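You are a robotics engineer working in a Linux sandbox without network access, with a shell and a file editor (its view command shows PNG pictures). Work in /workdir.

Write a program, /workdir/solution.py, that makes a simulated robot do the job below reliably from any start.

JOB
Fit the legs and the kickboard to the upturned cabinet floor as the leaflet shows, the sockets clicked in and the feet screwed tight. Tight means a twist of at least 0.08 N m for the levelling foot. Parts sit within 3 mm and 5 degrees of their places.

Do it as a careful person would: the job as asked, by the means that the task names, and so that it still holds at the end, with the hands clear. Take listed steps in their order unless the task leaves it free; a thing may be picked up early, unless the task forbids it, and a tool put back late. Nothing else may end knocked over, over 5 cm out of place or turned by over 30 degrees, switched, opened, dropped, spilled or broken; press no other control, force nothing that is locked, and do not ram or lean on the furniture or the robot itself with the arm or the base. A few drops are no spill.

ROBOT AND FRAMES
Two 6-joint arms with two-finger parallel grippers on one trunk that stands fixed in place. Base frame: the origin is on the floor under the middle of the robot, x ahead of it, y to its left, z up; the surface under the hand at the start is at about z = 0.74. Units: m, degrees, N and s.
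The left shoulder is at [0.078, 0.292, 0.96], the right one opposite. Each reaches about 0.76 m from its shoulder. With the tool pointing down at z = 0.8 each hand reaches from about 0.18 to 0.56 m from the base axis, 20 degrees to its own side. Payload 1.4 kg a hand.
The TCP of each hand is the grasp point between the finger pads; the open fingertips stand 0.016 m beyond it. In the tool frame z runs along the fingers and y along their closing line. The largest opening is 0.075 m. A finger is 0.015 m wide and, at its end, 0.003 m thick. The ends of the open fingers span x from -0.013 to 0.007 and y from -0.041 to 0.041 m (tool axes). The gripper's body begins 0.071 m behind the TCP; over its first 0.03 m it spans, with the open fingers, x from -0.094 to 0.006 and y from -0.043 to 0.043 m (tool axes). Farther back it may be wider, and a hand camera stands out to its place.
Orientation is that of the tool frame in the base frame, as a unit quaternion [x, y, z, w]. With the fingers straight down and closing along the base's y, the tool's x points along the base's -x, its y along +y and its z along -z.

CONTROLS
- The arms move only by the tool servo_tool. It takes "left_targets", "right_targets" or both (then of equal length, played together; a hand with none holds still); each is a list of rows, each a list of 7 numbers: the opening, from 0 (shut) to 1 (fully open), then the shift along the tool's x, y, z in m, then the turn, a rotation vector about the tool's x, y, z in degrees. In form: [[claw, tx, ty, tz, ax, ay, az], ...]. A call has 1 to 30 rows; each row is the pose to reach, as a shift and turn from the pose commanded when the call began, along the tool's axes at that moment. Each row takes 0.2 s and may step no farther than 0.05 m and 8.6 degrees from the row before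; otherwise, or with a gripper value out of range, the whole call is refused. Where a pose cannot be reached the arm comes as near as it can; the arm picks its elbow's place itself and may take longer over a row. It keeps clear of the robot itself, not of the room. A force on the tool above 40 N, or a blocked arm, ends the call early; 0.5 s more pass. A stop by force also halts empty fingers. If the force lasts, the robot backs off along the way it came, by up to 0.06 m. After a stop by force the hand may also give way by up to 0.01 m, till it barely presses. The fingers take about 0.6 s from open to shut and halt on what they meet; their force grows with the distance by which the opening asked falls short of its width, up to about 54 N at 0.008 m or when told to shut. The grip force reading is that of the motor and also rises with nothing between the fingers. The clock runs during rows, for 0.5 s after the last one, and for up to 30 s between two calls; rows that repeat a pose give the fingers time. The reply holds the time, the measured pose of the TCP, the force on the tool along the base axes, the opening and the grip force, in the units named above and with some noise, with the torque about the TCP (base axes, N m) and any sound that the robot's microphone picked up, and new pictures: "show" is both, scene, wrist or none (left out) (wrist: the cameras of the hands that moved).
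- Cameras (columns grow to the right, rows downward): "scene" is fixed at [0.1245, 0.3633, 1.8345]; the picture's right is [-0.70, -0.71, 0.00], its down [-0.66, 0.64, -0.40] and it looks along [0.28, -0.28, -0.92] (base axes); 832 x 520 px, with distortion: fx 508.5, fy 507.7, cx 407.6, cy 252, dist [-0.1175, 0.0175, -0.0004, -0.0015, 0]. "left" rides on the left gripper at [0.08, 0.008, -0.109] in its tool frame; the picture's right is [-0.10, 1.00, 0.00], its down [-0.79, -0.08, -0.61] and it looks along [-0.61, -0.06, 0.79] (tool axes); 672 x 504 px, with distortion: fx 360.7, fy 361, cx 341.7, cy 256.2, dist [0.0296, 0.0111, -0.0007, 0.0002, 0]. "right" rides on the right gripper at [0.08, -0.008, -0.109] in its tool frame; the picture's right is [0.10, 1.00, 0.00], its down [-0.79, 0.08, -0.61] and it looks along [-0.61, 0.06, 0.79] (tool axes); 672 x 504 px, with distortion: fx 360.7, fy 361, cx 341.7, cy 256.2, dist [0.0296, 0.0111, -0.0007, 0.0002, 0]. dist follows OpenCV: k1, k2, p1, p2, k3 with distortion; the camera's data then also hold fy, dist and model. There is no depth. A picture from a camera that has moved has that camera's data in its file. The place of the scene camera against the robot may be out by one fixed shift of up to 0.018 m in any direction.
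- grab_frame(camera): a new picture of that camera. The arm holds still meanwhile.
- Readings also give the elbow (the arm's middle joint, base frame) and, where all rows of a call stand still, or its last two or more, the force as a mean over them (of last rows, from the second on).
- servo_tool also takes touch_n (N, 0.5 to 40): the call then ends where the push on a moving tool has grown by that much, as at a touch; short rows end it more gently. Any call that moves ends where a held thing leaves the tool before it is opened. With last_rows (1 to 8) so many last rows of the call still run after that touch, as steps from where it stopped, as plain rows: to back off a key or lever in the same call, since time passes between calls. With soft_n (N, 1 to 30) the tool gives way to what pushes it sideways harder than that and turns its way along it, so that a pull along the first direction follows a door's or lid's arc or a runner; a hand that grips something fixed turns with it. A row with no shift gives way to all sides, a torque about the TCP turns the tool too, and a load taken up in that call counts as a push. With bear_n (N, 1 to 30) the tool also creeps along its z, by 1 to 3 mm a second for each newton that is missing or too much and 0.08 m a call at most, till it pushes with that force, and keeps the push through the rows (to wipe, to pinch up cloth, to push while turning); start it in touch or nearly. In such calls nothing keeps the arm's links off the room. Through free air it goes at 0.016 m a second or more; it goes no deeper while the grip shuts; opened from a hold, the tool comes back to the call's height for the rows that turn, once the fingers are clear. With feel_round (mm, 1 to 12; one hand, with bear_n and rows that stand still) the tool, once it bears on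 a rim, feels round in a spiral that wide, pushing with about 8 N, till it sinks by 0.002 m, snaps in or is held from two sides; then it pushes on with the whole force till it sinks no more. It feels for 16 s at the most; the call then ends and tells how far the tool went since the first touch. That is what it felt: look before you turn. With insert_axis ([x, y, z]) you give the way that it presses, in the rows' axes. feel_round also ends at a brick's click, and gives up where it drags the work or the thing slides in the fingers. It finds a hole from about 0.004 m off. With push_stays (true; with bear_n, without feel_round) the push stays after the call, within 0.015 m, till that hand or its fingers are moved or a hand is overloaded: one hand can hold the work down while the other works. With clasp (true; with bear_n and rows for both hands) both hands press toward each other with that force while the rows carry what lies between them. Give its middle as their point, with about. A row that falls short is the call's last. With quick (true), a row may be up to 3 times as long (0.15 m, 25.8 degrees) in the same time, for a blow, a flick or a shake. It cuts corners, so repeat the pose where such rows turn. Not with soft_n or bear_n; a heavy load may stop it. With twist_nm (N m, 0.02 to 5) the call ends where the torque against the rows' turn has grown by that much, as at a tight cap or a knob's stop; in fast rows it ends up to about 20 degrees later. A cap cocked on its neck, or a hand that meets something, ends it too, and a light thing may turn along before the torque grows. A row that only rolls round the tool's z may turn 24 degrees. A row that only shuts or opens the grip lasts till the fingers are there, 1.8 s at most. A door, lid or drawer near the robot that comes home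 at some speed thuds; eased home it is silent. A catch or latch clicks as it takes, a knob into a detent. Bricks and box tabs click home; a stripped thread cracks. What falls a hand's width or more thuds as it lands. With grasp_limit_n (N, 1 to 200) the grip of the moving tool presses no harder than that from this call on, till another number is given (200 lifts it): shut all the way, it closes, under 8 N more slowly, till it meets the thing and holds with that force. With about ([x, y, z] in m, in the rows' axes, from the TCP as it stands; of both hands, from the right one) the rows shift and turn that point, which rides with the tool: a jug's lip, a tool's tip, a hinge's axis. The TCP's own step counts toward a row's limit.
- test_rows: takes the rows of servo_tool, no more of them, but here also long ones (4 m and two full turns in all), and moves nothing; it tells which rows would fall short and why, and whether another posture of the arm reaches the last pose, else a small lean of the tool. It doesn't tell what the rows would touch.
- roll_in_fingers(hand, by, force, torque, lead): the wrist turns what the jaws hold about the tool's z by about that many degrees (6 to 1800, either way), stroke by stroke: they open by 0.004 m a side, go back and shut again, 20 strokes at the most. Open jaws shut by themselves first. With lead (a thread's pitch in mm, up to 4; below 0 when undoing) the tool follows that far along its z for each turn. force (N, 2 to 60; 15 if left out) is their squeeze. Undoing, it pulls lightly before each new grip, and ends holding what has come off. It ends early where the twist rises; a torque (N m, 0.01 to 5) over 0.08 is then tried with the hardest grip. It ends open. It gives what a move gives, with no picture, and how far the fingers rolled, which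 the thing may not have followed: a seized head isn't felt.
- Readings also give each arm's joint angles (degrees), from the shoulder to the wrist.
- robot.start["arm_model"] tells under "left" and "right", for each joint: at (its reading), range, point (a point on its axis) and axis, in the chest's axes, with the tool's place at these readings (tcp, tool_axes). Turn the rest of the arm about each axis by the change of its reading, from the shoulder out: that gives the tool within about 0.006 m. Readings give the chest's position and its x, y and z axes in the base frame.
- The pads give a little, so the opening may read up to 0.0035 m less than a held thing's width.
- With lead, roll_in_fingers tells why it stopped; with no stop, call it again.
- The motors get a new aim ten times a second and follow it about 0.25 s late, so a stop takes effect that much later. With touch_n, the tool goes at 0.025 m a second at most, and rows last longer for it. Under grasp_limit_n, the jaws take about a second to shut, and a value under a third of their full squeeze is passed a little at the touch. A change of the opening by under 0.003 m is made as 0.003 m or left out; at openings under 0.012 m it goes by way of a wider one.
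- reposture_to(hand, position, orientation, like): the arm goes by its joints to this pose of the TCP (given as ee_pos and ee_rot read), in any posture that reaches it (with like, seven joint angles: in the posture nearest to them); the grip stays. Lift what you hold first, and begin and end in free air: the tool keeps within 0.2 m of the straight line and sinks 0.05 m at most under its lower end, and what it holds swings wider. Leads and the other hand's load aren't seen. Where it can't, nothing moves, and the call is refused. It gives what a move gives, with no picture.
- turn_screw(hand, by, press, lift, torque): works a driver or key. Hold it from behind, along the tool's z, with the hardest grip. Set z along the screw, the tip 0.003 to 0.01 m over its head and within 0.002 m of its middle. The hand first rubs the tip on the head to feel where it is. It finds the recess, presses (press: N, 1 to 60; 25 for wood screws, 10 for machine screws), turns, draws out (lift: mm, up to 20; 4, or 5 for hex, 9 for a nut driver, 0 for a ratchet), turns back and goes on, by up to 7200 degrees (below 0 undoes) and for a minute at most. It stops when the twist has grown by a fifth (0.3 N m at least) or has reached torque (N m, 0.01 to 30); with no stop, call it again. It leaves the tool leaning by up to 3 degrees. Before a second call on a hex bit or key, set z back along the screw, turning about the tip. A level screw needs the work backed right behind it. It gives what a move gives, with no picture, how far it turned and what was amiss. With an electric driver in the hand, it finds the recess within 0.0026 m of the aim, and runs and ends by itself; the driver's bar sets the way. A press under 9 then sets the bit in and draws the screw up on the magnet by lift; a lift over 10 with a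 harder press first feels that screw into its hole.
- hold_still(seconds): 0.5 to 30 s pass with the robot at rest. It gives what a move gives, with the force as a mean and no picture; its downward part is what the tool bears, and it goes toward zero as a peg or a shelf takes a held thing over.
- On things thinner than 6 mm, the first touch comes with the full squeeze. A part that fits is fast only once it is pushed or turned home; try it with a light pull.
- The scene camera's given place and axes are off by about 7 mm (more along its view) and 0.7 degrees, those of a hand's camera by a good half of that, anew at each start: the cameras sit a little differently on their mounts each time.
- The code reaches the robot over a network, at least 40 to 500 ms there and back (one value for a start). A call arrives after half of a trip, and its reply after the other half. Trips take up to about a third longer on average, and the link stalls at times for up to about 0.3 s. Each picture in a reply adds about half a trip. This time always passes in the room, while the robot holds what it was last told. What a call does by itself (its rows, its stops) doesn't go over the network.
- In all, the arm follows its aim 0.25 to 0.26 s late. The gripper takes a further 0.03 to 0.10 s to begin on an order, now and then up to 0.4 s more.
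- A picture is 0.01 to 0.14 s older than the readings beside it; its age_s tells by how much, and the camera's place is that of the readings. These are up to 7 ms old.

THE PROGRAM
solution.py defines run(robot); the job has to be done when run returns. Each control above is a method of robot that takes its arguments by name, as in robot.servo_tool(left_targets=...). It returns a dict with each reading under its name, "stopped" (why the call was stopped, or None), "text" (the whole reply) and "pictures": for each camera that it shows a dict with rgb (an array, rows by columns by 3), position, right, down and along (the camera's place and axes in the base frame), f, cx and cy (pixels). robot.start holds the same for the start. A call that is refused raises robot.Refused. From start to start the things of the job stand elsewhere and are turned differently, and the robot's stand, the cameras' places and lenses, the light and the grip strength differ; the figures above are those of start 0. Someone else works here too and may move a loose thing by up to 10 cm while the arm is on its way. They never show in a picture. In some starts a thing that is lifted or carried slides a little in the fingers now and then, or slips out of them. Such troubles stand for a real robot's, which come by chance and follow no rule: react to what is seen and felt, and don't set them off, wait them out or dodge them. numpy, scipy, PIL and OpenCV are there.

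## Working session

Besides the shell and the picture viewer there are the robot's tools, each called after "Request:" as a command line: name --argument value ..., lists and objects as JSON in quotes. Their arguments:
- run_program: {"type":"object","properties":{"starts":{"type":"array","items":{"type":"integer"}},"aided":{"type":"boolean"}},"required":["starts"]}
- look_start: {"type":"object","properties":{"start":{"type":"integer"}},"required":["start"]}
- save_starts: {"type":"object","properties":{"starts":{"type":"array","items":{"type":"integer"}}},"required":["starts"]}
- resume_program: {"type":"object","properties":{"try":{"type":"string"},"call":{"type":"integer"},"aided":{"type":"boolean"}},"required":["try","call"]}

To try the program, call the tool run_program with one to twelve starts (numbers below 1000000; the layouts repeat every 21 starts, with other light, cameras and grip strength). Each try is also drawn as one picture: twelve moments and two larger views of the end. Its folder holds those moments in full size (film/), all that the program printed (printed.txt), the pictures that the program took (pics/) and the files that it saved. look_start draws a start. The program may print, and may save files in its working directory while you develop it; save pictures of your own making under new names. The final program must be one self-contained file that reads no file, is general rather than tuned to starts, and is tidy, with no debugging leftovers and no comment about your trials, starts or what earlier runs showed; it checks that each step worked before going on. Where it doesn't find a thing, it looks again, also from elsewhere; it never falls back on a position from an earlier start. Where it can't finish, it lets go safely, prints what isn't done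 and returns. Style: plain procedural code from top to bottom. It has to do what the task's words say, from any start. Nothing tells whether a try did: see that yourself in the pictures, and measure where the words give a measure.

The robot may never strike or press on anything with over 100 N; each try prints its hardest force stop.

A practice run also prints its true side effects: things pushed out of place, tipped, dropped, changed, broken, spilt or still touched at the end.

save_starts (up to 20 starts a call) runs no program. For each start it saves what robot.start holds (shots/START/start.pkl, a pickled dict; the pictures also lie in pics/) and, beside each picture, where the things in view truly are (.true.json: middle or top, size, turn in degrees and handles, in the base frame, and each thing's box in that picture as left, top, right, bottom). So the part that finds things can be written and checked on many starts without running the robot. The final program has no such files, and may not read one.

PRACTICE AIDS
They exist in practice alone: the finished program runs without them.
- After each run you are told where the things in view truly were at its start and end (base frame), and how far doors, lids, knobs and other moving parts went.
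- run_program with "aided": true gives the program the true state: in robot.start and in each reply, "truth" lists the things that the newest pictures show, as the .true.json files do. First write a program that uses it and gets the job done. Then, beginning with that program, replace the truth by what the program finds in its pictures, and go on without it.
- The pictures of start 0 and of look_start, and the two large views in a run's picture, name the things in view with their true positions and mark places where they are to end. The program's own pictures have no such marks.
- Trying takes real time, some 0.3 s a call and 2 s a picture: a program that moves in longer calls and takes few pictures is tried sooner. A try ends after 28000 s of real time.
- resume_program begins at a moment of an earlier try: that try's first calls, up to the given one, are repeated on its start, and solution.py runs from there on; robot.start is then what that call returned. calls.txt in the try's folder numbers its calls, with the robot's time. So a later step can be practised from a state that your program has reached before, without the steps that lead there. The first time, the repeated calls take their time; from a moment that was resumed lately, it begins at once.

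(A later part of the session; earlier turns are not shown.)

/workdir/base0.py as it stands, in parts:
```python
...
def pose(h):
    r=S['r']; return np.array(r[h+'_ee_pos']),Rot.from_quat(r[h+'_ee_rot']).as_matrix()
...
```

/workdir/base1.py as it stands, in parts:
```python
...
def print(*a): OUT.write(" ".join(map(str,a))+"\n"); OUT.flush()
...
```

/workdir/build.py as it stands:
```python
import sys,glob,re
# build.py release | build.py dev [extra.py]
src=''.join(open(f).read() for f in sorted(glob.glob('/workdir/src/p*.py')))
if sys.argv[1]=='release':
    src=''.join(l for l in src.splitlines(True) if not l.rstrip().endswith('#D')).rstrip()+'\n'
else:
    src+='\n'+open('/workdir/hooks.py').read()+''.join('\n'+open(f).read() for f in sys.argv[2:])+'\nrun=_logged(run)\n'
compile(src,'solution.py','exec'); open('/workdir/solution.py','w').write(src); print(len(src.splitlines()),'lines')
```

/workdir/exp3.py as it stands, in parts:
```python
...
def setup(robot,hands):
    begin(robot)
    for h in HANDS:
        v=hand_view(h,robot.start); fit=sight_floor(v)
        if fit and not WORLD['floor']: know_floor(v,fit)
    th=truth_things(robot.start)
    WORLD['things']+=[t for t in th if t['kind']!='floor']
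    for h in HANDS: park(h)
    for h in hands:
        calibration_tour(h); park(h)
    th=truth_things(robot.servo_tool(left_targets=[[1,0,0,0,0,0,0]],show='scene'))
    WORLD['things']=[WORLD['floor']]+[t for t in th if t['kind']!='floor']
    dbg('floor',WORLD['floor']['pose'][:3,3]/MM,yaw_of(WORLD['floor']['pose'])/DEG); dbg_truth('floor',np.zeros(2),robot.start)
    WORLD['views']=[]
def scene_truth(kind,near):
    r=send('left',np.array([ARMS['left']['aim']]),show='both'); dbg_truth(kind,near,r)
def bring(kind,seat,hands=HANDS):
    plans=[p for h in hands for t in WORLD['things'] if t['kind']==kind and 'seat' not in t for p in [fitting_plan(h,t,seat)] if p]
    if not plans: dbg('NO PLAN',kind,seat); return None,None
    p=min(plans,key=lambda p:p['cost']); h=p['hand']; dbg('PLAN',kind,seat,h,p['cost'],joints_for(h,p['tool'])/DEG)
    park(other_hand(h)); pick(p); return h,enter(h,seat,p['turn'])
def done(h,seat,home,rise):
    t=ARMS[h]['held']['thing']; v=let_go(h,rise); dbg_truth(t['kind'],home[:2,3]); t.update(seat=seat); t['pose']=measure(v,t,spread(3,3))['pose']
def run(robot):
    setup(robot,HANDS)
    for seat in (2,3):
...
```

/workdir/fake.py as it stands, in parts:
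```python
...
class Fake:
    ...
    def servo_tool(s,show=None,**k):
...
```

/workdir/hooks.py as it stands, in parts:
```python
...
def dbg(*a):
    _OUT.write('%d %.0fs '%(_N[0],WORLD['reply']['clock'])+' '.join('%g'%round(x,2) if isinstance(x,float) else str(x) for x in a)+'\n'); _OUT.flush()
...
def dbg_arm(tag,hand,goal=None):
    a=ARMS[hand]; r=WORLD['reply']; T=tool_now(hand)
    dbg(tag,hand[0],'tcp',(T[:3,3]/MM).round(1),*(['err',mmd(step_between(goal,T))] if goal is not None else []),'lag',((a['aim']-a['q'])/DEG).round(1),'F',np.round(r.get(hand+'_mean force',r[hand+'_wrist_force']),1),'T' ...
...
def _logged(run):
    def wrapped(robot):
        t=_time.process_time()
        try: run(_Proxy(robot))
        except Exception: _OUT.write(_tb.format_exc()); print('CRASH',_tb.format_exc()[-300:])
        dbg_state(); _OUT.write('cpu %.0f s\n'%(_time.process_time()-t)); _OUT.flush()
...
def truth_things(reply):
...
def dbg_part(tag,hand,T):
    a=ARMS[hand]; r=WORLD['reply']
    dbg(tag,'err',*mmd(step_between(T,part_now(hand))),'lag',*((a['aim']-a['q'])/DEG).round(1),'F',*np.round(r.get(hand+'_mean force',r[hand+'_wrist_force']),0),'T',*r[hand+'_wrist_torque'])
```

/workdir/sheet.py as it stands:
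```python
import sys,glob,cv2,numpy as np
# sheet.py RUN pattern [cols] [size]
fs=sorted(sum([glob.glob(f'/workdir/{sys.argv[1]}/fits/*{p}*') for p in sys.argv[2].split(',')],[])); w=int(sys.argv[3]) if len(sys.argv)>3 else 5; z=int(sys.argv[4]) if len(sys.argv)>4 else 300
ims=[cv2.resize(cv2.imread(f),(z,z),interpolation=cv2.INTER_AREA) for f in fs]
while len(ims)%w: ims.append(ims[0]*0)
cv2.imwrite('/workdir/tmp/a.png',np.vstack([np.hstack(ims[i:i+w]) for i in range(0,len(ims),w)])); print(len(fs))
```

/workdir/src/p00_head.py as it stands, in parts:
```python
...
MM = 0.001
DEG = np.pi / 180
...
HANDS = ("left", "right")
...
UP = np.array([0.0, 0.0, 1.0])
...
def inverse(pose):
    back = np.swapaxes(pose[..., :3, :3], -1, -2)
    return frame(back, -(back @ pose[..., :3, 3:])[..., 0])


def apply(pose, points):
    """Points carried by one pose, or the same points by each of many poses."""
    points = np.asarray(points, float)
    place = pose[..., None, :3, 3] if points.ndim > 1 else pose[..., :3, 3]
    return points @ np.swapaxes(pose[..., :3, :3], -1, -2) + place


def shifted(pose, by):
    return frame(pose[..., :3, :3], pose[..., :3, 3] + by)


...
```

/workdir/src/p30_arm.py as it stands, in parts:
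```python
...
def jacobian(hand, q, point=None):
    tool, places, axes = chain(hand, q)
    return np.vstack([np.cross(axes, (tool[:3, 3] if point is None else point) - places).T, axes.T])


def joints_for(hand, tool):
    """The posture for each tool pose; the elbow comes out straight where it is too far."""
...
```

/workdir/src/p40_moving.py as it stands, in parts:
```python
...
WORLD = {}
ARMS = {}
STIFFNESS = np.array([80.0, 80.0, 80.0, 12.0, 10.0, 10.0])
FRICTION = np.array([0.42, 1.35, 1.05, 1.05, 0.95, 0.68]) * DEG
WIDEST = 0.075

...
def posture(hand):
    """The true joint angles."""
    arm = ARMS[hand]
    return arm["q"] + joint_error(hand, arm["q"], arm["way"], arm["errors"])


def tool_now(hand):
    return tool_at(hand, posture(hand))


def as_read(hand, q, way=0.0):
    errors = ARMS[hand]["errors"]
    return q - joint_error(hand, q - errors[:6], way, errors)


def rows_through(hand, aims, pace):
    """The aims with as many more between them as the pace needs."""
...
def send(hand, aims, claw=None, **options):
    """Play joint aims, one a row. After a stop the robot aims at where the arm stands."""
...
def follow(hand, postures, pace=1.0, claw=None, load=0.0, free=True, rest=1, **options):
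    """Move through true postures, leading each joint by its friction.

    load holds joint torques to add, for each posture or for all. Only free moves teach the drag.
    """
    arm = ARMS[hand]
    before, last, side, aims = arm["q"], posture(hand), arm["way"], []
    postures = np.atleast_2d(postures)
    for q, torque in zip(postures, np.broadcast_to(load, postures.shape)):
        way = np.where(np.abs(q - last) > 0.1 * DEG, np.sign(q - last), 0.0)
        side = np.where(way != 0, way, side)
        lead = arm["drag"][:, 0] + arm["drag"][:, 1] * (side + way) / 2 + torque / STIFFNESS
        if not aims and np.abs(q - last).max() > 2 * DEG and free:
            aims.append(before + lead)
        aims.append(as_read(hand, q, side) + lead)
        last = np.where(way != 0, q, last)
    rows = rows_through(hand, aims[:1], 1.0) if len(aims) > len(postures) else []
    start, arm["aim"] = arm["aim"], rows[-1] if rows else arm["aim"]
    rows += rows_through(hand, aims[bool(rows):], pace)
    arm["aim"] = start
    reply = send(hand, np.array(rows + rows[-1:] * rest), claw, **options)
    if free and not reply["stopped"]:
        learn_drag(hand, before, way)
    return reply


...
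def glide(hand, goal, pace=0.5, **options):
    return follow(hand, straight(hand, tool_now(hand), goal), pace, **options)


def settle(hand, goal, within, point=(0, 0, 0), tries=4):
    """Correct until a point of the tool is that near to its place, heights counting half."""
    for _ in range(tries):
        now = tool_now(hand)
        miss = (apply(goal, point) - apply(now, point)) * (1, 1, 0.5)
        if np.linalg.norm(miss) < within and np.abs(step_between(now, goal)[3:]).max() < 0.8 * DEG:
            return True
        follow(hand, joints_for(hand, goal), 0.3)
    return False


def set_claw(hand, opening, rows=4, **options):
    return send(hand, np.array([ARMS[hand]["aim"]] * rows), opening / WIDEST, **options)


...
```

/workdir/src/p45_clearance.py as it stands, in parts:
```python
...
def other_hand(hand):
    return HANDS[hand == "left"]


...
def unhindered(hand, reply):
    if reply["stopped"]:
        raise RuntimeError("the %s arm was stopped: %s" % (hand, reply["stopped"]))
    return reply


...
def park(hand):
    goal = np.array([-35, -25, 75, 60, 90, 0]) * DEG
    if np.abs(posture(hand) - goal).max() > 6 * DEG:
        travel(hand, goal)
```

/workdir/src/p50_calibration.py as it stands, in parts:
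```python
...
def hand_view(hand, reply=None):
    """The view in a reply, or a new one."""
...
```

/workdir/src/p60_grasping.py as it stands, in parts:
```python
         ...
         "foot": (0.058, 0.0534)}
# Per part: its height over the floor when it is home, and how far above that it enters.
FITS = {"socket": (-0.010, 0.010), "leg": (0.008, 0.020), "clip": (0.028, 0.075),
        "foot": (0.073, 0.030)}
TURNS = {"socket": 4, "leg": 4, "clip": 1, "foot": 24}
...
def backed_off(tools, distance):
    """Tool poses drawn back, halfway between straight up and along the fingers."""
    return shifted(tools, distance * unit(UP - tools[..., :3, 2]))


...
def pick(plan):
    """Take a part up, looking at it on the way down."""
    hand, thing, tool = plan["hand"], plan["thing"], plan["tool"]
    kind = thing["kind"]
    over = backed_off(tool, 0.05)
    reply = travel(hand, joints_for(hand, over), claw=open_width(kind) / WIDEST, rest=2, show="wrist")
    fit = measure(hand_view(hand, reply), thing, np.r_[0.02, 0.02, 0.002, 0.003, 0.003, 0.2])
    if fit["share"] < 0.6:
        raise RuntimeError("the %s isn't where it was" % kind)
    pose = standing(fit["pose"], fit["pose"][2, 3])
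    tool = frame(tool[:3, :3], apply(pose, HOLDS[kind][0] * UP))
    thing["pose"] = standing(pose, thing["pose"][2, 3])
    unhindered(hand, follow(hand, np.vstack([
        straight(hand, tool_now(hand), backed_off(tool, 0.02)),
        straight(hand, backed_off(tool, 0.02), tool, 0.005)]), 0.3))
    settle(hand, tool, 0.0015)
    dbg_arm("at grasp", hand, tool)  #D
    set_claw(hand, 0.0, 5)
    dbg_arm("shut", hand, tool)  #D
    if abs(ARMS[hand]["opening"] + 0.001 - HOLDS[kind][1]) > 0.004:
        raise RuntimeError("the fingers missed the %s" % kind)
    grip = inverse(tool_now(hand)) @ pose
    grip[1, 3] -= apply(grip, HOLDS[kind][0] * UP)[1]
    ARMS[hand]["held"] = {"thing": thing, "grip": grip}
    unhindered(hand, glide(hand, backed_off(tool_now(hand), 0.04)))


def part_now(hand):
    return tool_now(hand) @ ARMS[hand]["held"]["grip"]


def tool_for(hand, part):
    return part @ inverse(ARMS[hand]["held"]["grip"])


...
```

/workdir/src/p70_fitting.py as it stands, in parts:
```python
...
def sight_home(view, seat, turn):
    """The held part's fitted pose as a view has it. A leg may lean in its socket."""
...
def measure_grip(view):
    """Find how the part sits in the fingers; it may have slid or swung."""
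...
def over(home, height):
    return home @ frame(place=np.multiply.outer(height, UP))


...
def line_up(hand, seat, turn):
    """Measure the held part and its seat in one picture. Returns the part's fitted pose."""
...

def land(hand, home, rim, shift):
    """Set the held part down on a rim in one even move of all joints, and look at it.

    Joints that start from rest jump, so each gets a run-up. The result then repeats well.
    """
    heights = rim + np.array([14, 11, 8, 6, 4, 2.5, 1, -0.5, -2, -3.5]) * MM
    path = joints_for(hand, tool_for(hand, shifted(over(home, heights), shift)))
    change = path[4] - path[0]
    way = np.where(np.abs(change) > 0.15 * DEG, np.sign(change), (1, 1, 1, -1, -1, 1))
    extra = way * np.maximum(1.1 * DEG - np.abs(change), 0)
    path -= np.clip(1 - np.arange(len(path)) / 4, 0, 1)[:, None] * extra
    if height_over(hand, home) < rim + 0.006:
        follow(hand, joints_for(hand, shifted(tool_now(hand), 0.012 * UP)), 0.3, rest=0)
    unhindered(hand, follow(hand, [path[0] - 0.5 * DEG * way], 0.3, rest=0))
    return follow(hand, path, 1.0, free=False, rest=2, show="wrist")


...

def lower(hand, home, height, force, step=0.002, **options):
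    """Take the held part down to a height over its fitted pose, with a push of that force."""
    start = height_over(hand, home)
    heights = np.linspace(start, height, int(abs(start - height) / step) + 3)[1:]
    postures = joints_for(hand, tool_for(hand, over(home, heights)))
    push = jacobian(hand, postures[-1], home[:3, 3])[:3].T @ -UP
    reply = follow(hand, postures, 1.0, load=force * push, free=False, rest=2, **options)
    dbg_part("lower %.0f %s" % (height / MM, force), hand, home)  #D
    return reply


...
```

```bash
cd /workdir && python3 - <<'E'
s=open('src/p40_moving.py').read()
a=s.index('    before, last, side, aims = arm["q"]'); b=s.index('    rows = rows_through(hand, aims[:1], 1.0)')
s=s[:a]+'''    before, last, way, aims = arm["q"], posture(hand), np.zeros(6), []
    postures = np.atleast_2d(postures)
    for q, torque in zip(postures, np.broadcast_to(load, postures.shape)):
        moves = np.abs(q - last) > 0.1 * DEG
        way = np.where(moves, np.sign(q - last), way)
        side = np.where(way != 0, way, arm["way"])
        lead = arm["drag"][:, 0] + arm["drag"][:, 1] * (side + way) / 2 + torque / STIFFNESS
        if not aims and np.abs(q - last).max() > 2 * DEG and free:
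            aims.append(before + lead)
        aims.append(as_read(hand, q, side) + lead)
        last = np.where(moves, q, last)
'''+s[b:]
a=s.index('def settle('); b=s.index('def set_claw')
s=s[:a]+'''def run_in(hand, q, **options):
    """Come down to a posture with a run-up for every joint; from rest they would jump."""
    unhindered(hand, follow(hand, [q - RUN_UP], 0.3))
    return unhindered(hand, follow(hand, np.linspace(q - RUN_UP, q, 6)[1:], rest=2, **options))


'''+s[b:]
s=s.replace('WIDEST = 0.075','RUN_UP = np.array([1.0, 1.3, 1.1, -2.5, 1.6, 1.2]) * DEG\nWIDEST = 0.075')
open('src/p40_moving.py','w').write(s)
s=open('src/p60_grasping.py').read()
a=s.index('    unhindered(hand, follow(hand, np.vstack([\n'); b=s.index('    dbg_arm("at grasp"')
s=s[:a]+'''    unhindered(hand, glide(hand, backed_off(tool, 0.02), 0.3, rest=0))
    for _ in range(3):
        run_in(hand, joints_for(hand, tool))
        if np.linalg.norm(tool_now(hand)[:3, 3] - tool[:3, 3]) < 0.002:
            break
'''+s[b:]
open('src/p60_grasping.py','w').write(s)
s=open('src/p70_fitting.py').read()
a=s.index('def land('); b=s.index('def lower(')
s=s[:a]+'''def shoulder_drop(hand, q, part):
    """How a part moves per turn of the second joint, which alone lets it down the last bit."""
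    return jacobian(hand, q, part[:3, 3])[:3, 1]


def hover(hand, seat, turn, home):
    """Bring the held part to just over the rim. Returns its fitted pose and whether it is true."""
    kind = ARMS[hand]["held"]["thing"]["kind"]
    rim = over(home, FITS[kind][1])
    drop = shoulder_drop(hand, posture(hand), rim)
    drop /= -drop[2]
    q = joints_for(hand, tool_for(hand, shifted(rim, -0.002 * drop)))
    view = hand_view(hand, run_in(hand, q, show="wrist"))
    if kind in ("socket", "clip"):
        measure_grip(view)
    home = sight_home(view, seat, turn)
    miss = part_now(hand)[:3, 3] - over(home, FITS[kind][1])[:3, 3]
    dbg("hover", kind, (miss / MM).round(1), ((miss + miss[2] * drop) / MM).round(1))  #D
    return home, miss[2] < 0.004 and np.linalg.norm(miss + miss[2] * drop) < FITS[kind][2]


def enter(hand, seat, turn):
    """Let the held part down on its seat until it sinks in. Returns its fitted pose."""
    kind = ARMS[hand]["held"]["thing"]["kind"]
    for attempt in range(20):
        if attempt % 5 == 0:
            if attempt:
                glide(hand, shifted(tool_now(hand), 0.018 * UP), 0.3)
            home = line_up(hand, seat, turn)
        home, true = hover(hand, seat, turn, home)
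        if not true:
            continue
        aim = ARMS[hand]["aim"] + (0, 0.8 * DEG, 0, 0, 0, 0)
        send(hand, np.array([aim] * 2))
        dbg_part("dropped", hand, over(home, FITS[kind][1]))  #D
        view = hand_view(hand, lower(hand, home, FITS[kind][1] - 0.005, 0, show="wrist"))
        home = sight_home(view, seat, turn)
        miss = apply(inverse(home), part_now(hand)[:3, 3])
        dbg_part("landed %d" % attempt, hand, over(home, FITS[kind][1]))  #D
        if miss[2] < FITS[kind][1] - 0.002 or (kind == "socket" and np.hypot(*miss[:2]) < 0.0008):
            return home
    raise RuntimeError("the %s doesn't go into its place" % kind)


'''+s[b:]
open('src/p70_fitting.py','w').write(s)
s=open('src/p60_grasping.py').read()
s=s.replace('''# Per part: its height over the floor when it is home, and how far above that it enters.
FITS = {"socket": (-0.010, 0.010), "leg": (0.008, 0.020), "clip": (0.028, 0.075),
        "foot": (0.073, 0.030)}''','''# Per part: its height over the floor when it is home, how far above that it enters, and how
# far off it may be there.
FITS = {"socket": (-0.010, 0.010, 0.001), "leg": (0.008, 0.020, 0.0015),
        "clip": (0.028, 0.075, 0.0012), "foot": (0.073, 0.030, 0.002)}''')
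open('src/p60_grasping.py','w').write(s)
s=open('exp3.py').read()
s=s.replace('''    th=truth_things(robot.servo_tool(left_targets=[[1,0,0,0,0,0,0]],show='scene'))
    WORLD['things']=[WORLD['floor']]+[t for t in th if t['kind']!='floor']
''','''    retruth()
''').replace('def scene_truth','''def retruth():
    th=truth_things(send('left',np.array([ARMS['left']['aim']]),show='scene'))
    G=WORLD['floor']['pose']@inverse([t for t in th if t['kind']=='floor'][0]['pose'])
    keep=[t for t in WORLD['things'] if 'seat' in t]
    new=[dict(t,pose=G@t['pose']) for t in th if t['kind']!='floor']
    WORLD['things']=[WORLD['floor']]+keep+[t for t in new if not any(k['kind']==t['kind'] and np.linalg.norm(k['pose'][:2,3]-t['pose'][:2,3])<.02 for k in keep)]
def scene_truth''').replace("park(other_hand(h)); pick(p); return","""park(other_hand(h))
    try: pick(p)
    except RuntimeError as e:
        dbg('RETRY',str(e)); set_claw(h,WIDEST); park(h); retruth(); return bring(kind,seat,hands) if again else (None,None)
    return""").replace("def bring(kind,seat,hands=HANDS)","def bring(kind,seat,hands=HANDS,again=True)").replace("return bring(kind,seat,hands) if","return bring(kind,seat,hands,False) if")
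open('exp3.py','w').write(s)
s=open('hooks.py').read()
s=s.replace("print('CRASH',_tb.format_exc()[-300:])","print('CRASH',_tb.format_exc()[-100:])")
open('hooks.py','w').write(s)
E
python3 build.py dev exp3.py && timeout 500 python3 fake.py 0; grep -v "^[0-9]* [0-9]*s fit" tmp/fake0/out.txt | cut -c1-150 | grep -E "landed|Error|line|cpu" | head -12
```

```text
1611 lines
55 126s landed 1 err -1.1 0.4 -5.2 0.1 0.2 -0 lag 0.2 1.4 1 -1 0.5 0.4 F 0 0 0 T 0 0 0
73 162s landed 0 err -0.5 0.4 -8 0.1 0 -0.1 lag 0.2 -1.2 1 -1 0.4 0.4 F 0 0 0 T 0 0 0
90 193s landed 0 err -1.9 0.3 -8.1 0.3 0.5 -0 lag 0.1 -0.3 1.1 -1.1 0.4 0.2 F 0 0 0 T 0 0 0
113 237s landed 0 err 0.2 -0.3 -8.1 -0 -0.1 0.1 lag 0.3 -1.3 -0.1 0.4 0.5 0.3 F 0 0 0 T 0 0 0
139 289s landed 1 err -2 0.5 -12.8 -1.4 -0.1 -0 lag -0.4 -1.2 -1.1 1.1 -0.9 0.5 F 0 0 0 T 0 0 0
160 333s landed 0 err 0.3 -0.1 -6 0.1 0 -0 lag 0.2 -1.3 1 -1 0.5 -0.7 F 0 0 0 T 0 0 0
182 380s landed 0 err -0.4 0.1 -6.5 -1.8 0.6 0.1 lag 0.2 -1.3 1 -1.1 0.4 -0.7 F 0 0 0 T 0 0 0
cpu 25 s
```

```bash
cd /workdir && python3 - <<'E'
s=open('src/p70_fitting.py').read()
a=s.index('def enter('); b=s.index('def lower(')
s=s[:a]+'''def enter(hand, seat, turn):
    """Let the held part down on its seat until it sinks in. Returns its fitted pose."""
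    kind = ARMS[hand]["held"]["thing"]["kind"]
    rim, depth = FITS[kind][1], 0.005 if kind == "socket" else 0.008
    for attempt in range(20):
        if attempt % 5 == 0:
            if attempt:
                glide(hand, shifted(tool_now(hand), 0.018 * UP), 0.3)
            home = line_up(hand, seat, turn)
        home, true = hover(hand, seat, turn, home)
        if not true:
            continue
        send(hand, np.array([ARMS[hand]["aim"] + (0, 0.6 * DEG, 0, 0, 0, 0)] * 2))
        dbg_part("dropped", hand, over(home, rim))  #D
        view = hand_view(hand, lower(hand, home, rim - depth, 0, show="wrist"))
        home = sight_home(view, seat, turn)
        miss = apply(inverse(over(home, rim)), part_now(hand)[:3, 3])
        dbg_part("landed %d" % attempt, hand, over(home, rim))  #D
        if miss[2] < -0.4 * depth or (kind == "socket" and np.hypot(*miss[:2]) < 0.0008):
            return home
    raise RuntimeError("the %s doesn't go into its place" % kind)


'''+s[b:]
open('src/p70_fitting.py','w').write(s)
E
python3 build.py dev exp3.py
```

```text
1611 lines
```

Request:
run_program --starts '[0,12]' --aided true

```text
start 0: the program ran to its end; ended at 280 s after 133 calls; force stops 0; side effects: lg leg3 is still touched; picture: runs/018_start0/film.png
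truly, at the start (base frame, m): cabinet floor middle [0.317, 0.049, 0.748], turned -93.0 degrees; cabinet leg middle [0.508, 0.284, 0.787], turned 170.0 degrees; cabinet leg middle [0.565, 0.135, 0.787], turned 162.0 degrees; cabinet leg middle [0.429, 0.325, 0.787], turned -28.0 degrees; cabinet leg middle [0.339, 0.521, 0.787], turned -50.0 degrees; plinth clip middle [0.285, -0.186, 0.748], turned -20.0 degrees; plinth clip middle [0.561, -0.202, 0.748], turned -12.0 degrees; green kickboard middle [0.509, 0.03, 0.803], turned -90.0 degrees; leg socket middle [0.214, 0.35, 0.759], turned 32.0 degrees; levelling foot middle [0.574, -0.118, 0.772], turned 23.0 degrees; leg socket middle [0.28, 0.447, 0.759], turned 91.0 degrees; levelling foot middle [0.342, -0.32, 0.772], turned -163.0 degrees; leg socket middle [0.348, 0.312, 0.759], turned 150.0 degrees; levelling foot middle [0.206, -0.189, 0.772], turned 159.0 degrees; leg socket middle [0.45, 0.465, 0.759], turned 35.0 degrees; levelling foot middle [0.393, -0.145, 0.772], turned -37.0 degrees
truly, at the end (base frame, m): cabinet floor middle [0.317, 0.049, 0.748], turned -93.0 degrees; cabinet leg middle [0.508, 0.284, 0.787], turned 170.0 degrees; cabinet leg middle [0.565, 0.135, 0.787], turned 162.0 degrees; cabinet leg middle [0.375, 0.161, 0.809], turned -3.0 degrees; cabinet leg middle [0.408, -0.077, 0.847], turned 177.0 degrees; plinth clip middle [0.285, -0.186, 0.748], turned -20.0 degrees; plinth clip middle [0.561, -0.202, 0.748], turned -12.0 degrees; green kickboard middle [0.509, 0.03, 0.803], turned -90.0 degrees; leg socket middle [0.214, 0.35, 0.759], turned 32.0 degrees; levelling foot middle [0.574, -0.118, 0.772], turned 23.0 degrees; leg socket middle [0.375, 0.161, 0.765], turned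 -3.0 degrees; levelling foot middle [0.342, -0.32, 0.772], turned -163.0 degrees; leg socket middle [0.363, -0.068, 0.765], turned -3.0 degrees; levelling foot middle [0.206, -0.189, 0.772], turned 159.0 degrees; leg socket middle [0.45, 0.465, 0.759], turned 35.0 degrees; levelling foot middle [0.393, -0.145, 0.772], turned -37.0 degrees
CRASH the %s isn't in the fingers as it was" % kind)
RuntimeError: the leg isn't in the fingers as it was

start 12: the program ran to its end; ended at 234 s after 109 calls; force stops 0; side effects: lg leg1 is still touched; picture: runs/018_start12/film.png
truly, at the start (base frame, m): cabinet floor middle [0.377, 0.032, 0.748], turned -91.0 degrees; cabinet leg middle [0.675, 0.424, 0.787], turned -146.0 degrees; cabinet leg middle [0.533, 0.434, 0.787], turned 42.0 degrees; cabinet leg middle [0.678, 0.089, 0.787], turned 88.0 degrees; cabinet leg middle [0.63, 0.321, 0.787], turned -114.0 degrees; plinth clip middle [0.342, -0.19, 0.748], turned -173.0 degrees; plinth clip middle [0.315, -0.308, 0.748], turned 65.0 degrees; green kickboard middle [0.559, 0.03, 0.803], turned -90.0 degrees; leg socket middle [0.355, 0.29, 0.759], turned 36.0 degrees; levelling foot middle [0.593, -0.263, 0.772], turned 76.0 degrees; leg socket middle [0.281, 0.501, 0.759], turned 40.0 degrees; levelling foot middle [0.25, -0.19, 0.772], turned 86.0 degrees; leg socket middle [0.478, 0.306, 0.759], turned -152.0 degrees; levelling foot middle [0.635, -0.124, 0.772], turned -67.0 degrees; leg socket middle [0.444, 0.471, 0.759], turned -134.0 degrees; levelling foot middle [0.411, -0.397, 0.772], turned -2.0 degrees
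truly, at the end (base frame, m): cabinet floor middle [0.378, 0.032, 0.748], turned -91.0 degrees; cabinet leg middle [0.675, 0.424, 0.787], turned -146.0 degrees; cabinet leg middle [0.467, 0.099, 0.845], turned -2.0 degrees; cabinet leg middle [0.678, 0.089, 0.787], turned 88.0 degrees; cabinet leg middle [0.63, 0.321, 0.787], turned -114.0 degrees; plinth clip middle [0.342, -0.19, 0.748], turned -173.0 degrees; plinth clip middle [0.315, -0.308, 0.748], turned 65.0 degrees; green kickboard middle [0.559, 0.03, 0.803], turned -90.0 degrees; leg socket middle [0.355, 0.29, 0.759], turned 36.0 degrees; levelling foot middle [0.593, -0.263, 0.772], turned 76.0 degrees; leg socket middle [0.428, -0.083, 0.766], turned -91.0 degrees; levelling foot middle [0.25, -0.19, 0.772], turned 86.0 degrees; leg socket middle [0.478, 0.306, 0.759], turned -152.0 degrees; leg socket middle [0.432, 0.147, 0.765], turned -91.0 degrees; levelling foot middle [0.411, -0.397, 0.772], turned -2.0 degrees
CRASH the %s isn't in the fingers as it was" % kind)
RuntimeError: the leg isn't in the fingers as it was
```

```bash
cd /workdir && for s in 0 12; do grep -E "landed|hover|dropped|PLAN|fit m leg|lower|snap|at grasp" runs/018_start$s/out.txt | cut -c1-140 ; done; python3 sheet.py runs/018_start0 m_leg 4 300
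```

```text
41 103s PLAN socket 2 left 0.02 [-34.64  18.25 136.34  16.88  97.9   36.64]
50 120s at grasp l tcp [282.2 445.3 775.1] err [-0.1  0.3  0.4  0.3 -0.   0. ] lag [ 0.5  1.   0.8 -1.1  0.8  0.6] F [-0.3  1.5  2.8] T [-0.
56 132s hover socket [1.7 1.7 1.8] [0.7 2.1 0. ]
58 135s hover socket [ 1.4 -1.1  2.2] [ 0.1 -0.6  0. ]
59 136s dropped err 0.4 -0.4 -0.7 0.3 -0.1 0.3 lag 0.4 1.4 0.5 -0.6 0.9 0.6 F 1 0 3 T -0.05 0.07 -0.11
60 138s lower 5 0 err 0.5 -0.1 7.4 -0 -0.2 0 lag -0.4 1.5 0.8 -1.3 -1.1 -0.7 F 0 -1 5 T 0.12 0.05 0.06
60 138s landed 1 err 0.4 -0.1 -2.4 0 -0.3 -0 lag -0.4 1.5 0.8 -1.3 -1.1 -0.7 F 0 -1 5 T 0.12 0.05 0.06
61 140s lower -0 5 err -0.1 -0.3 4.9 0 -0.1 -0 lag -0.2 3.1 1.6 -1.9 -1 -0.4 F -2 0 12 T 0.1 0.04 0.01
62 142s lower -0 10 err -0.4 0.1 3.4 0.1 -0.2 -0.1 lag -0.2 4.1 2.1 -1.4 -0.6 -0.3 F -0 -1 17 T 0.07 -0.02 -0.06
63 144s lower -0 16 err -0.6 0 2 0.1 -0 -0.1 lag -0.4 5.3 3 -1.2 -0.9 -0.2 F -1 -1 21 T 0.09 0.08 0.03
64 144s ! servo_tool {'heard': 'snap'}
64 145s lower -0 22 err -1.5 0.5 -1.9 0.2 0.2 -0.2 lag -0.2 6 3.3 -0.6 -0.3 -0.1 F -1 -0 25 T 0 -0.13 -0.03
65 147s lower 0 0 err 1.5 -0.6 0.8 -0 -0.4 -0.2 lag -0.2 -1.6 -0.9 1.1 -0.5 1 F 0 -1 -4 T 0.08 -0.16 -0.16
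67 150s PLAN socket 3 left 0.02 [ -4.01  23.21 128.73  31.01 101.9   98.17]
74 166s at grasp l tcp [349.8 309.4 774.9] err [-0.1 -1.   0.2 -0.3  0.  -0. ] lag [ 0.5  1.1  0.7 -1.   1.2  0.8] F [0.1 1.2 3. ] T [-0.11,
81 183s hover socket [ 3.1 -0.8  4.2] [2.  0.7 0. ]
83 186s hover socket [-0.6  4.   0.3] [-0.7  4.1  0. ]
85 190s hover socket [ 0.1 -0.6  2.1] [-0.5  0.1  0. ]
86 191s dropped err -0.5 -0.3 -1.3 -0 0.3 -0 lag 0.5 1.8 0.3 -0.8 0.9 0.7 F -1 2 3 T 0.01 0.07 -0.06
87 193s lower 5 0 err 0 -0.1 7.7 -0.1 0.2 0 lag 0.4 1.6 1 -1.7 1.2 0.5 F 2 -1 4 T 0.02 0.13 -0.04
87 193s landed 2 err -0.3 -0.4 -2.2 -0 0.1 0.1 lag 0.4 1.6 1 -1.7 1.2 0.5 F 2 -1 4 T 0.02 0.13 -0.04
88 195s lower -0 5 err -1.5 -0.5 4.2 -0 0.3 0 lag 0.2 3.6 1.8 -1.8 0.6 -0.9 F -1 2 10 T 0.07 0.11 0.15
89 197s lower -0 10 err -1.7 -0.2 2.5 0.1 0.2 -0 lag 0.2 5.1 2.4 -1.5 1.1 -0.9 F -1 1 14 T 0.01 0.17 0.12
90 197s ! servo_tool {'heard': 'snap'}
90 198s lower -0 16 err -2 0.8 -3 0.3 0.4 -0.1 lag -0.4 6.4 3.3 -0.9 0.5 -0.8 F -4 2 19 T 0.05 -0.07 0.07
91 200s lower 0 0 err 1 -0.7 1 -0.3 0 0.2 lag -0.1 -1.8 -1 1.3 0.6 -0.5 F -1 -1 -5 T -0.16 -0.15 0.04
93 204s PLAN leg 2 left 0.02 [ -2.78  31.65 105.52  36.44  80.73 -50.16]
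95 210s fit m leg 0.85 205 d [-0.1 -1.4 -0.5 -0.1 -0.1 -0. ] sd [0.1 0.1 0.2 0.1 0.1 1.1] at [430.7 322.6 739.5] -28.2 0.1
98 215s at grasp l tcp [430.8 321.5 807.4] err [ 0.1 -1.1 -0.1  0.3 -0.2  0.1] lag [ 0.3  1.4  0.9 -1.1  0.7  0.3] F [0.1 1.1 3.1] T [-0.06,
102 223s fit m leg 0.53 123 d [-1.3  0.6  1.9 -0.1 -2.6 -0.3] sd [0.1 0.1 0.3 0.1 0.1 1. ] at [333.3 123.5 801.7] -4.4 1.8
102 223s fit m leg 0.73 164 d [ 7.8 -3.7 -0.6 -3.3 -7.7  0.3] sd [0.1 0.1 0.1 0.1 0.1 0.8] at [333.7 123.  800.1] -3.7 0.4
102 223s fit m leg 0.52 120 d [-10.    4.4   1.7   3.1   4.7  -0.2] sd [0.1 0.1 0.3 0.1 0.1 1. ] at [333.2 123.5 801.9] -4.4 1.9
102 223s fit m leg 0.19 31 d [ 4.5 -0.8 -0.9  2.9  2.2 -0.7] sd [0.4 0.3 0.4 1.1 0.9 2.8] at [322.  129.6 801.9] -4.4 20.2
102 223s fit m leg 0.47 107 d [-16.8   7.7  -0.4   6.2  11.4   0.5] sd [0.3 0.1 0.3 0.1 0.2 1.1] at [334.8 123.1 801.5] -3.8 2.5
104 227s hover leg [ 2.4  2.1 -0.2] [2.5 2.  0. ]
106 230s hover leg [-1.6  0.6  0.6] [-1.9  0.8  0. ]
108 234s hover leg [ 3.7 -1.   3.7] [ 1.9 -0.1  0. ]
110 237s hover leg [ 2.2 -1.2  2.3] [ 1.  -0.6  0. ]
111 238s dropped err 0.5 -0.2 -0.4 0.1 0.1 0.2 lag 0.5 1.1 0.9 -1.1 0.8 0.6 F 0 2 2 T -0.01 0.1 -0.08
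112 240s lower 12 0 err 1.3 -1.1 12.6 -0.1 -0.4 -0.2 lag 0.3 1 1 -0.9 -1.1 -0.5 F 0 1 3 T 0.07 0.03 0.03
112 240s landed 3 err 2.3 -0.7 -7.5 -0.1 -0.5 -0.2 lag 0.3 1 1 -0.9 -1.1 -0.5 F 0 1 3 T 0.07 0.03 0.03
113 242s lower 8 0 err 2.2 -0.7 6.9 -0.1 -0.6 -0.1 lag 0.3 0.9 0.7 -0.3 -0.8 0.9 F 1 0 3 T 0.04 0.07 -0.04
114 244s lower 2 0 err 2.2 -0.6 2.5 -0 -0.5 -0.1 lag 0.3 1 1 -0.8 -1.3 0.5 F 1 1 3 T 0.09 0.06 -0.02
115 246s lower -2 0 err 1.9 -0.7 -0.4 -0.1 -0.6 -0.1 lag 0.2 1.3 0.9 -0.9 -1.3 0.5 F 1 1 3 T 0.09 0 -0.02
116 247s lower -1 4 err 2.4 -1.2 -2.2 -0.1 -0.4 -0.1 lag 0.2 1.6 -0.5 1.8 -1.3 0.5 F -5 3 2 T 0.05 -0.14 0
117 248s lower -1 10 err 2.1 -1.4 -2 -0 -0.5 -0.2 lag 0.1 0.5 1 2 -0.9 0.5 F 3 -0 3 T 0 -0.03 0.01
118 250s lower -1 18 err 1.2 -0 -3 -0.1 -0.2 0 lag -0.2 2.3 3.2 2.4 -1.4 0.6 F 4 -2 13 T 0.01 0 -0.04
119 252s lower 0 0 err 2.7 -1.4 -0.8 -0.2 -0.4 0 lag -0.1 -1.8 -1.1 1.7 -0.6 0.4 F 0 1 -4 T -0.01 -0.07 -0.05
121 255s fit m leg 0.74 118 d [ 1.3  0.7 -1.6 -0.   0.9  0.5] sd [0.7 0.4 0.3 0.2 0.4 3.1] at [377.6 159.  761.3] -2.6 0.6
121 255s PLAN leg 3 left 0.02 [-39.04  28.81 109.71  33.92  99.18  44.22]
123 262s fit m leg 0.88 227 d [ 0.3 -1.2  0.   0.1  0.1 -0.4] sd [0.1 0.1 0.2 0.1 0.1 1.1] at [341.8 519.1 740. ] -50.6 0.1
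128 269s at grasp l tcp [341.8 517.9 807.3] err [ 0.  -1.2 -0.7  0.2  0.1 -0.3] lag [ 0.4  1.1  0.7 -1.   0.8  0.5] F [-0.1  1.   2.5] T [-0
133 280s fit m leg 0.58 128 d [-0.   0.   1.7 -1.3 -2.4  0.8] sd [0.1 0.1 0.2 0.1 0.1 0.9] at [407.5 -77.1 800. ] 177.3 2.4
133 280s fit m leg 0.57 129 d [ 6.1 -7.   1.2 -7.3 -7.6  0.7] sd [0.1 0.1 0.2 0.1 0.1 0.9] at [407.5 -77.  799.9] 177.2 2.3
133 280s fit m leg 0.58 130 d [-6.1  7.1  1.   4.7  2.9  0.8] sd [0.1 0.1 0.2 0.1 0.1 0.9] at [407.5 -77.1 800. ] 177.3 2.4
133 280s fit m leg 0.59 132 d [ 13.  -15.1  -4.5 -12.3 -11.6   0. ] sd [0.1 0.2 0.2 0.2 0.1 1.2] at [408.5 -78.2 796.1] 176.5 0.7
133 280s fit m leg 0.58 130 d [-12.1  13.9  -0.9  10.6   8.2   0.9] sd [0.1 0.1 0.2 0.1 0.1 0.9] at [407.5 -77.1 800.1] 177.5 2.5
39 98s PLAN socket 2 left 0.02 [-23.33  42.66  93.64  43.94  78.22 -89.32]
44 110s at grasp l tcp [434.5 470.1 775.3] err [ 0.   0.2  1.2 -0.  -0.4 -0. ] lag [ 0.4  1.6  1.  -1.2  1.2  1. ] F [-0.2  1.   3.9] T [-0.
50 122s hover socket [1.7 2.  0.6] [1.3 2.2 0. ]
52 126s hover socket [1.3 0.4 0.6] [1.  0.5 0. ]
54 129s hover socket [-3.1  2.2  0.8] [-3.5  2.4  0. ]
56 133s hover socket [ 4.3 -2.3  4.4] [ 2.  -1.3  0. ]
58 136s hover socket [ 2.2 -1.4  3. ] [ 0.7 -0.8  0. ]
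62 142s hover socket [ 1.6 -2.1  3.6] [-0.2 -1.3  0. ]
64 146s hover socket [ 1.9 -0.3  4.3] [-0.3  0.7  0. ]
66 149s hover socket [ 2.4 -0.2  3.1] [0.8 0.4 0. ]
67 151s dropped err 0.8 -0.3 -0.5 -0.1 -0 -0.1 lag 0.5 1.6 0.5 -0.8 1.1 0.8 F 0 1 3 T -0.05 0.12 -0.03
68 152s lower 5 0 err 0.5 -0.5 8.4 -0.1 -0.1 -0 lag 0.4 1.6 1.3 -2.1 0.7 0.5 F 1 1 4 T 0 0.12 -0.09
68 152s landed 7 err 0.1 -0.4 -1.4 -0 -0.1 0 lag 0.4 1.6 1.3 -2.1 0.7 0.5 F 1 1 4 T 0 0.12 -0.09
69 155s lower -0 5 err -0.3 -0.7 4.4 0.1 -0.1 -0.1 lag 0.2 3.2 1.9 -2.1 0.5 0.4 F -1 1 10 T -0.01 0.16 -0.1
70 156s lower -0 10 err -0.4 0.1 2.5 -0 0 0.1 lag -0.2 4.3 2.6 -1.8 -1 0.3 F -1 0 15 T 0.19 0.11 -0.06
71 156s ! servo_tool {'heard': 'snap'}
71 158s lower -0 16 err -0.5 0.2 -1.9 0.1 0.2 0.1 lag -0.1 5.2 3 -1.1 -0.4 0.3 F -0 -0 19 T 0.07 0 -0.04
72 160s lower 0 0 err 1.2 -0.8 2 -0 -0.3 0.1 lag -0.1 -1.9 1.2 0.8 -0.5 0.2 F 6 -3 -2 T 0.15 -0.04 -0.05
74 163s PLAN socket 3 left 0.02 [-44.7   21.61 129.86  19.45  97.9   38.62]
79 175s at grasp l tcp [273.  501.9 774. ] err [ 1.6  0.8 -0.8 -0.1 -0.1 -0.1] lag [ 0.4  0.9  1.1 -1.3  1.1  0.8] F [-0.2  1.3  3.1] T [-0.
86 190s hover socket [3.6 2.7 0.3] [3.5 2.8 0. ]
88 194s hover socket [-0.7  0.1 -0.3] [-0.6 -0.   0. ]
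89 195s dropped err -0.5 -0.2 -3.8 -0.1 -0.3 0.1 lag 0.4 1.8 0.5 -1.1 1 0.6 F 8 -7 7 T 0.06 0.19 -0.06
90 196s lower 5 0 err -0.4 -0 5.9 -0 -0.1 0 lag 0.2 1.9 0.7 -1.5 -1.1 -0.9 F -4 4 5 T 0.1 0.03 0.18
90 196s landed 1 err -0.3 0 -3.9 0 -0.2 0.1 lag 0.2 1.9 0.7 -1.5 -1.1 -0.9 F -4 4 5 T 0.1 0.03 0.18
91 198s lower -0 5 err -0.8 -0.1 3.5 0.1 -0.1 0.1 lag 0.1 3.7 2.3 -2.2 -1.1 -1 F 5 -6 13 T 0.24 0.08 0.14
92 200s lower -0 10 err -0.9 0.5 1.9 0.2 0.2 0.1 lag -0.3 5 3.9 -2.6 -0.9 -0.9 F -1 0 15 T 0.18 0.06 0.11
93 200s ! servo_tool {'heard': 'snap'}
93 202s lower -0 16 err -1 0.7 -1.8 0 0.1 0.1 lag -0.1 5.3 3 -0.9 -0.3 -0.9 F 3 -4 15 T 0.18 0.09 0.15
94 203s lower 0 0 err -0.3 0.5 1.2 -0 0.1 0.1 lag -0 1.7 -0.3 1.3 -0.3 -0.9 F -10 10 1 T -0.04 -0.17 0.13
97 208s PLAN leg 2 left 0.02 [-16.06  53.54  65.65  49.22  90.57   1.86]
99 214s fit m leg 0.80 198 d [ 1.1  0.2  1.2  0.1 -0.1 -0.1] sd [0.2 0.1 0.2 0.1 0.2 1.1] at [524.1 432.4 741.2] 41.5 0.1
106 226s at grasp l tcp [524.5 432.6 810.4] err [ 0.4  0.2  1.2 -0.2 -0.1 -0.2] lag [ 0.4  1.6  0.9 -1.3  1.3  0.8] F [-0.3  0.6  2.7] T [-0
109 234s fit m leg 0.56 127 d [-1.2  0.6  0.2 -1.8 -1.6 -0.3] sd [0.2 0.1 0.3 0.1 0.1 0.9] at [454.4  97.7 800.6] -2.9 2.5
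109 234s fit m leg 0.54 123 d [ 7.4 -3.5 -0.4 -5.2 -9.1  0.1] sd [0.1 0.1 0.3 0.1 0.2 0.9] at [454.4  97.8 800.8] -2.6 2.5
109 234s fit m leg 0.55 124 d [-9.8  4.9 -0.2  1.7  5.5 -0.5] sd [0.2 0.1 0.3 0.1 0.1 0.9] at [454.4  97.7 800.7] -2.9 2.5
109 234s fit m leg 0.24 42 d [ 9.  -4.4 -4.9  0.8  1.9 -0.7] sd [0.8 0.7 0.6 1.2 1.2 4.8] at [447.7 101.  798.5] -3.4 18.3
109 234s fit m leg 0.52 116 d [-15.6   7.   -2.4   4.9  11.   -1.7] sd [0.4 0.3 0.2 0.3 0.3 2.7] at [457.1  95.6 800.3] -4.0 3.9
13
```

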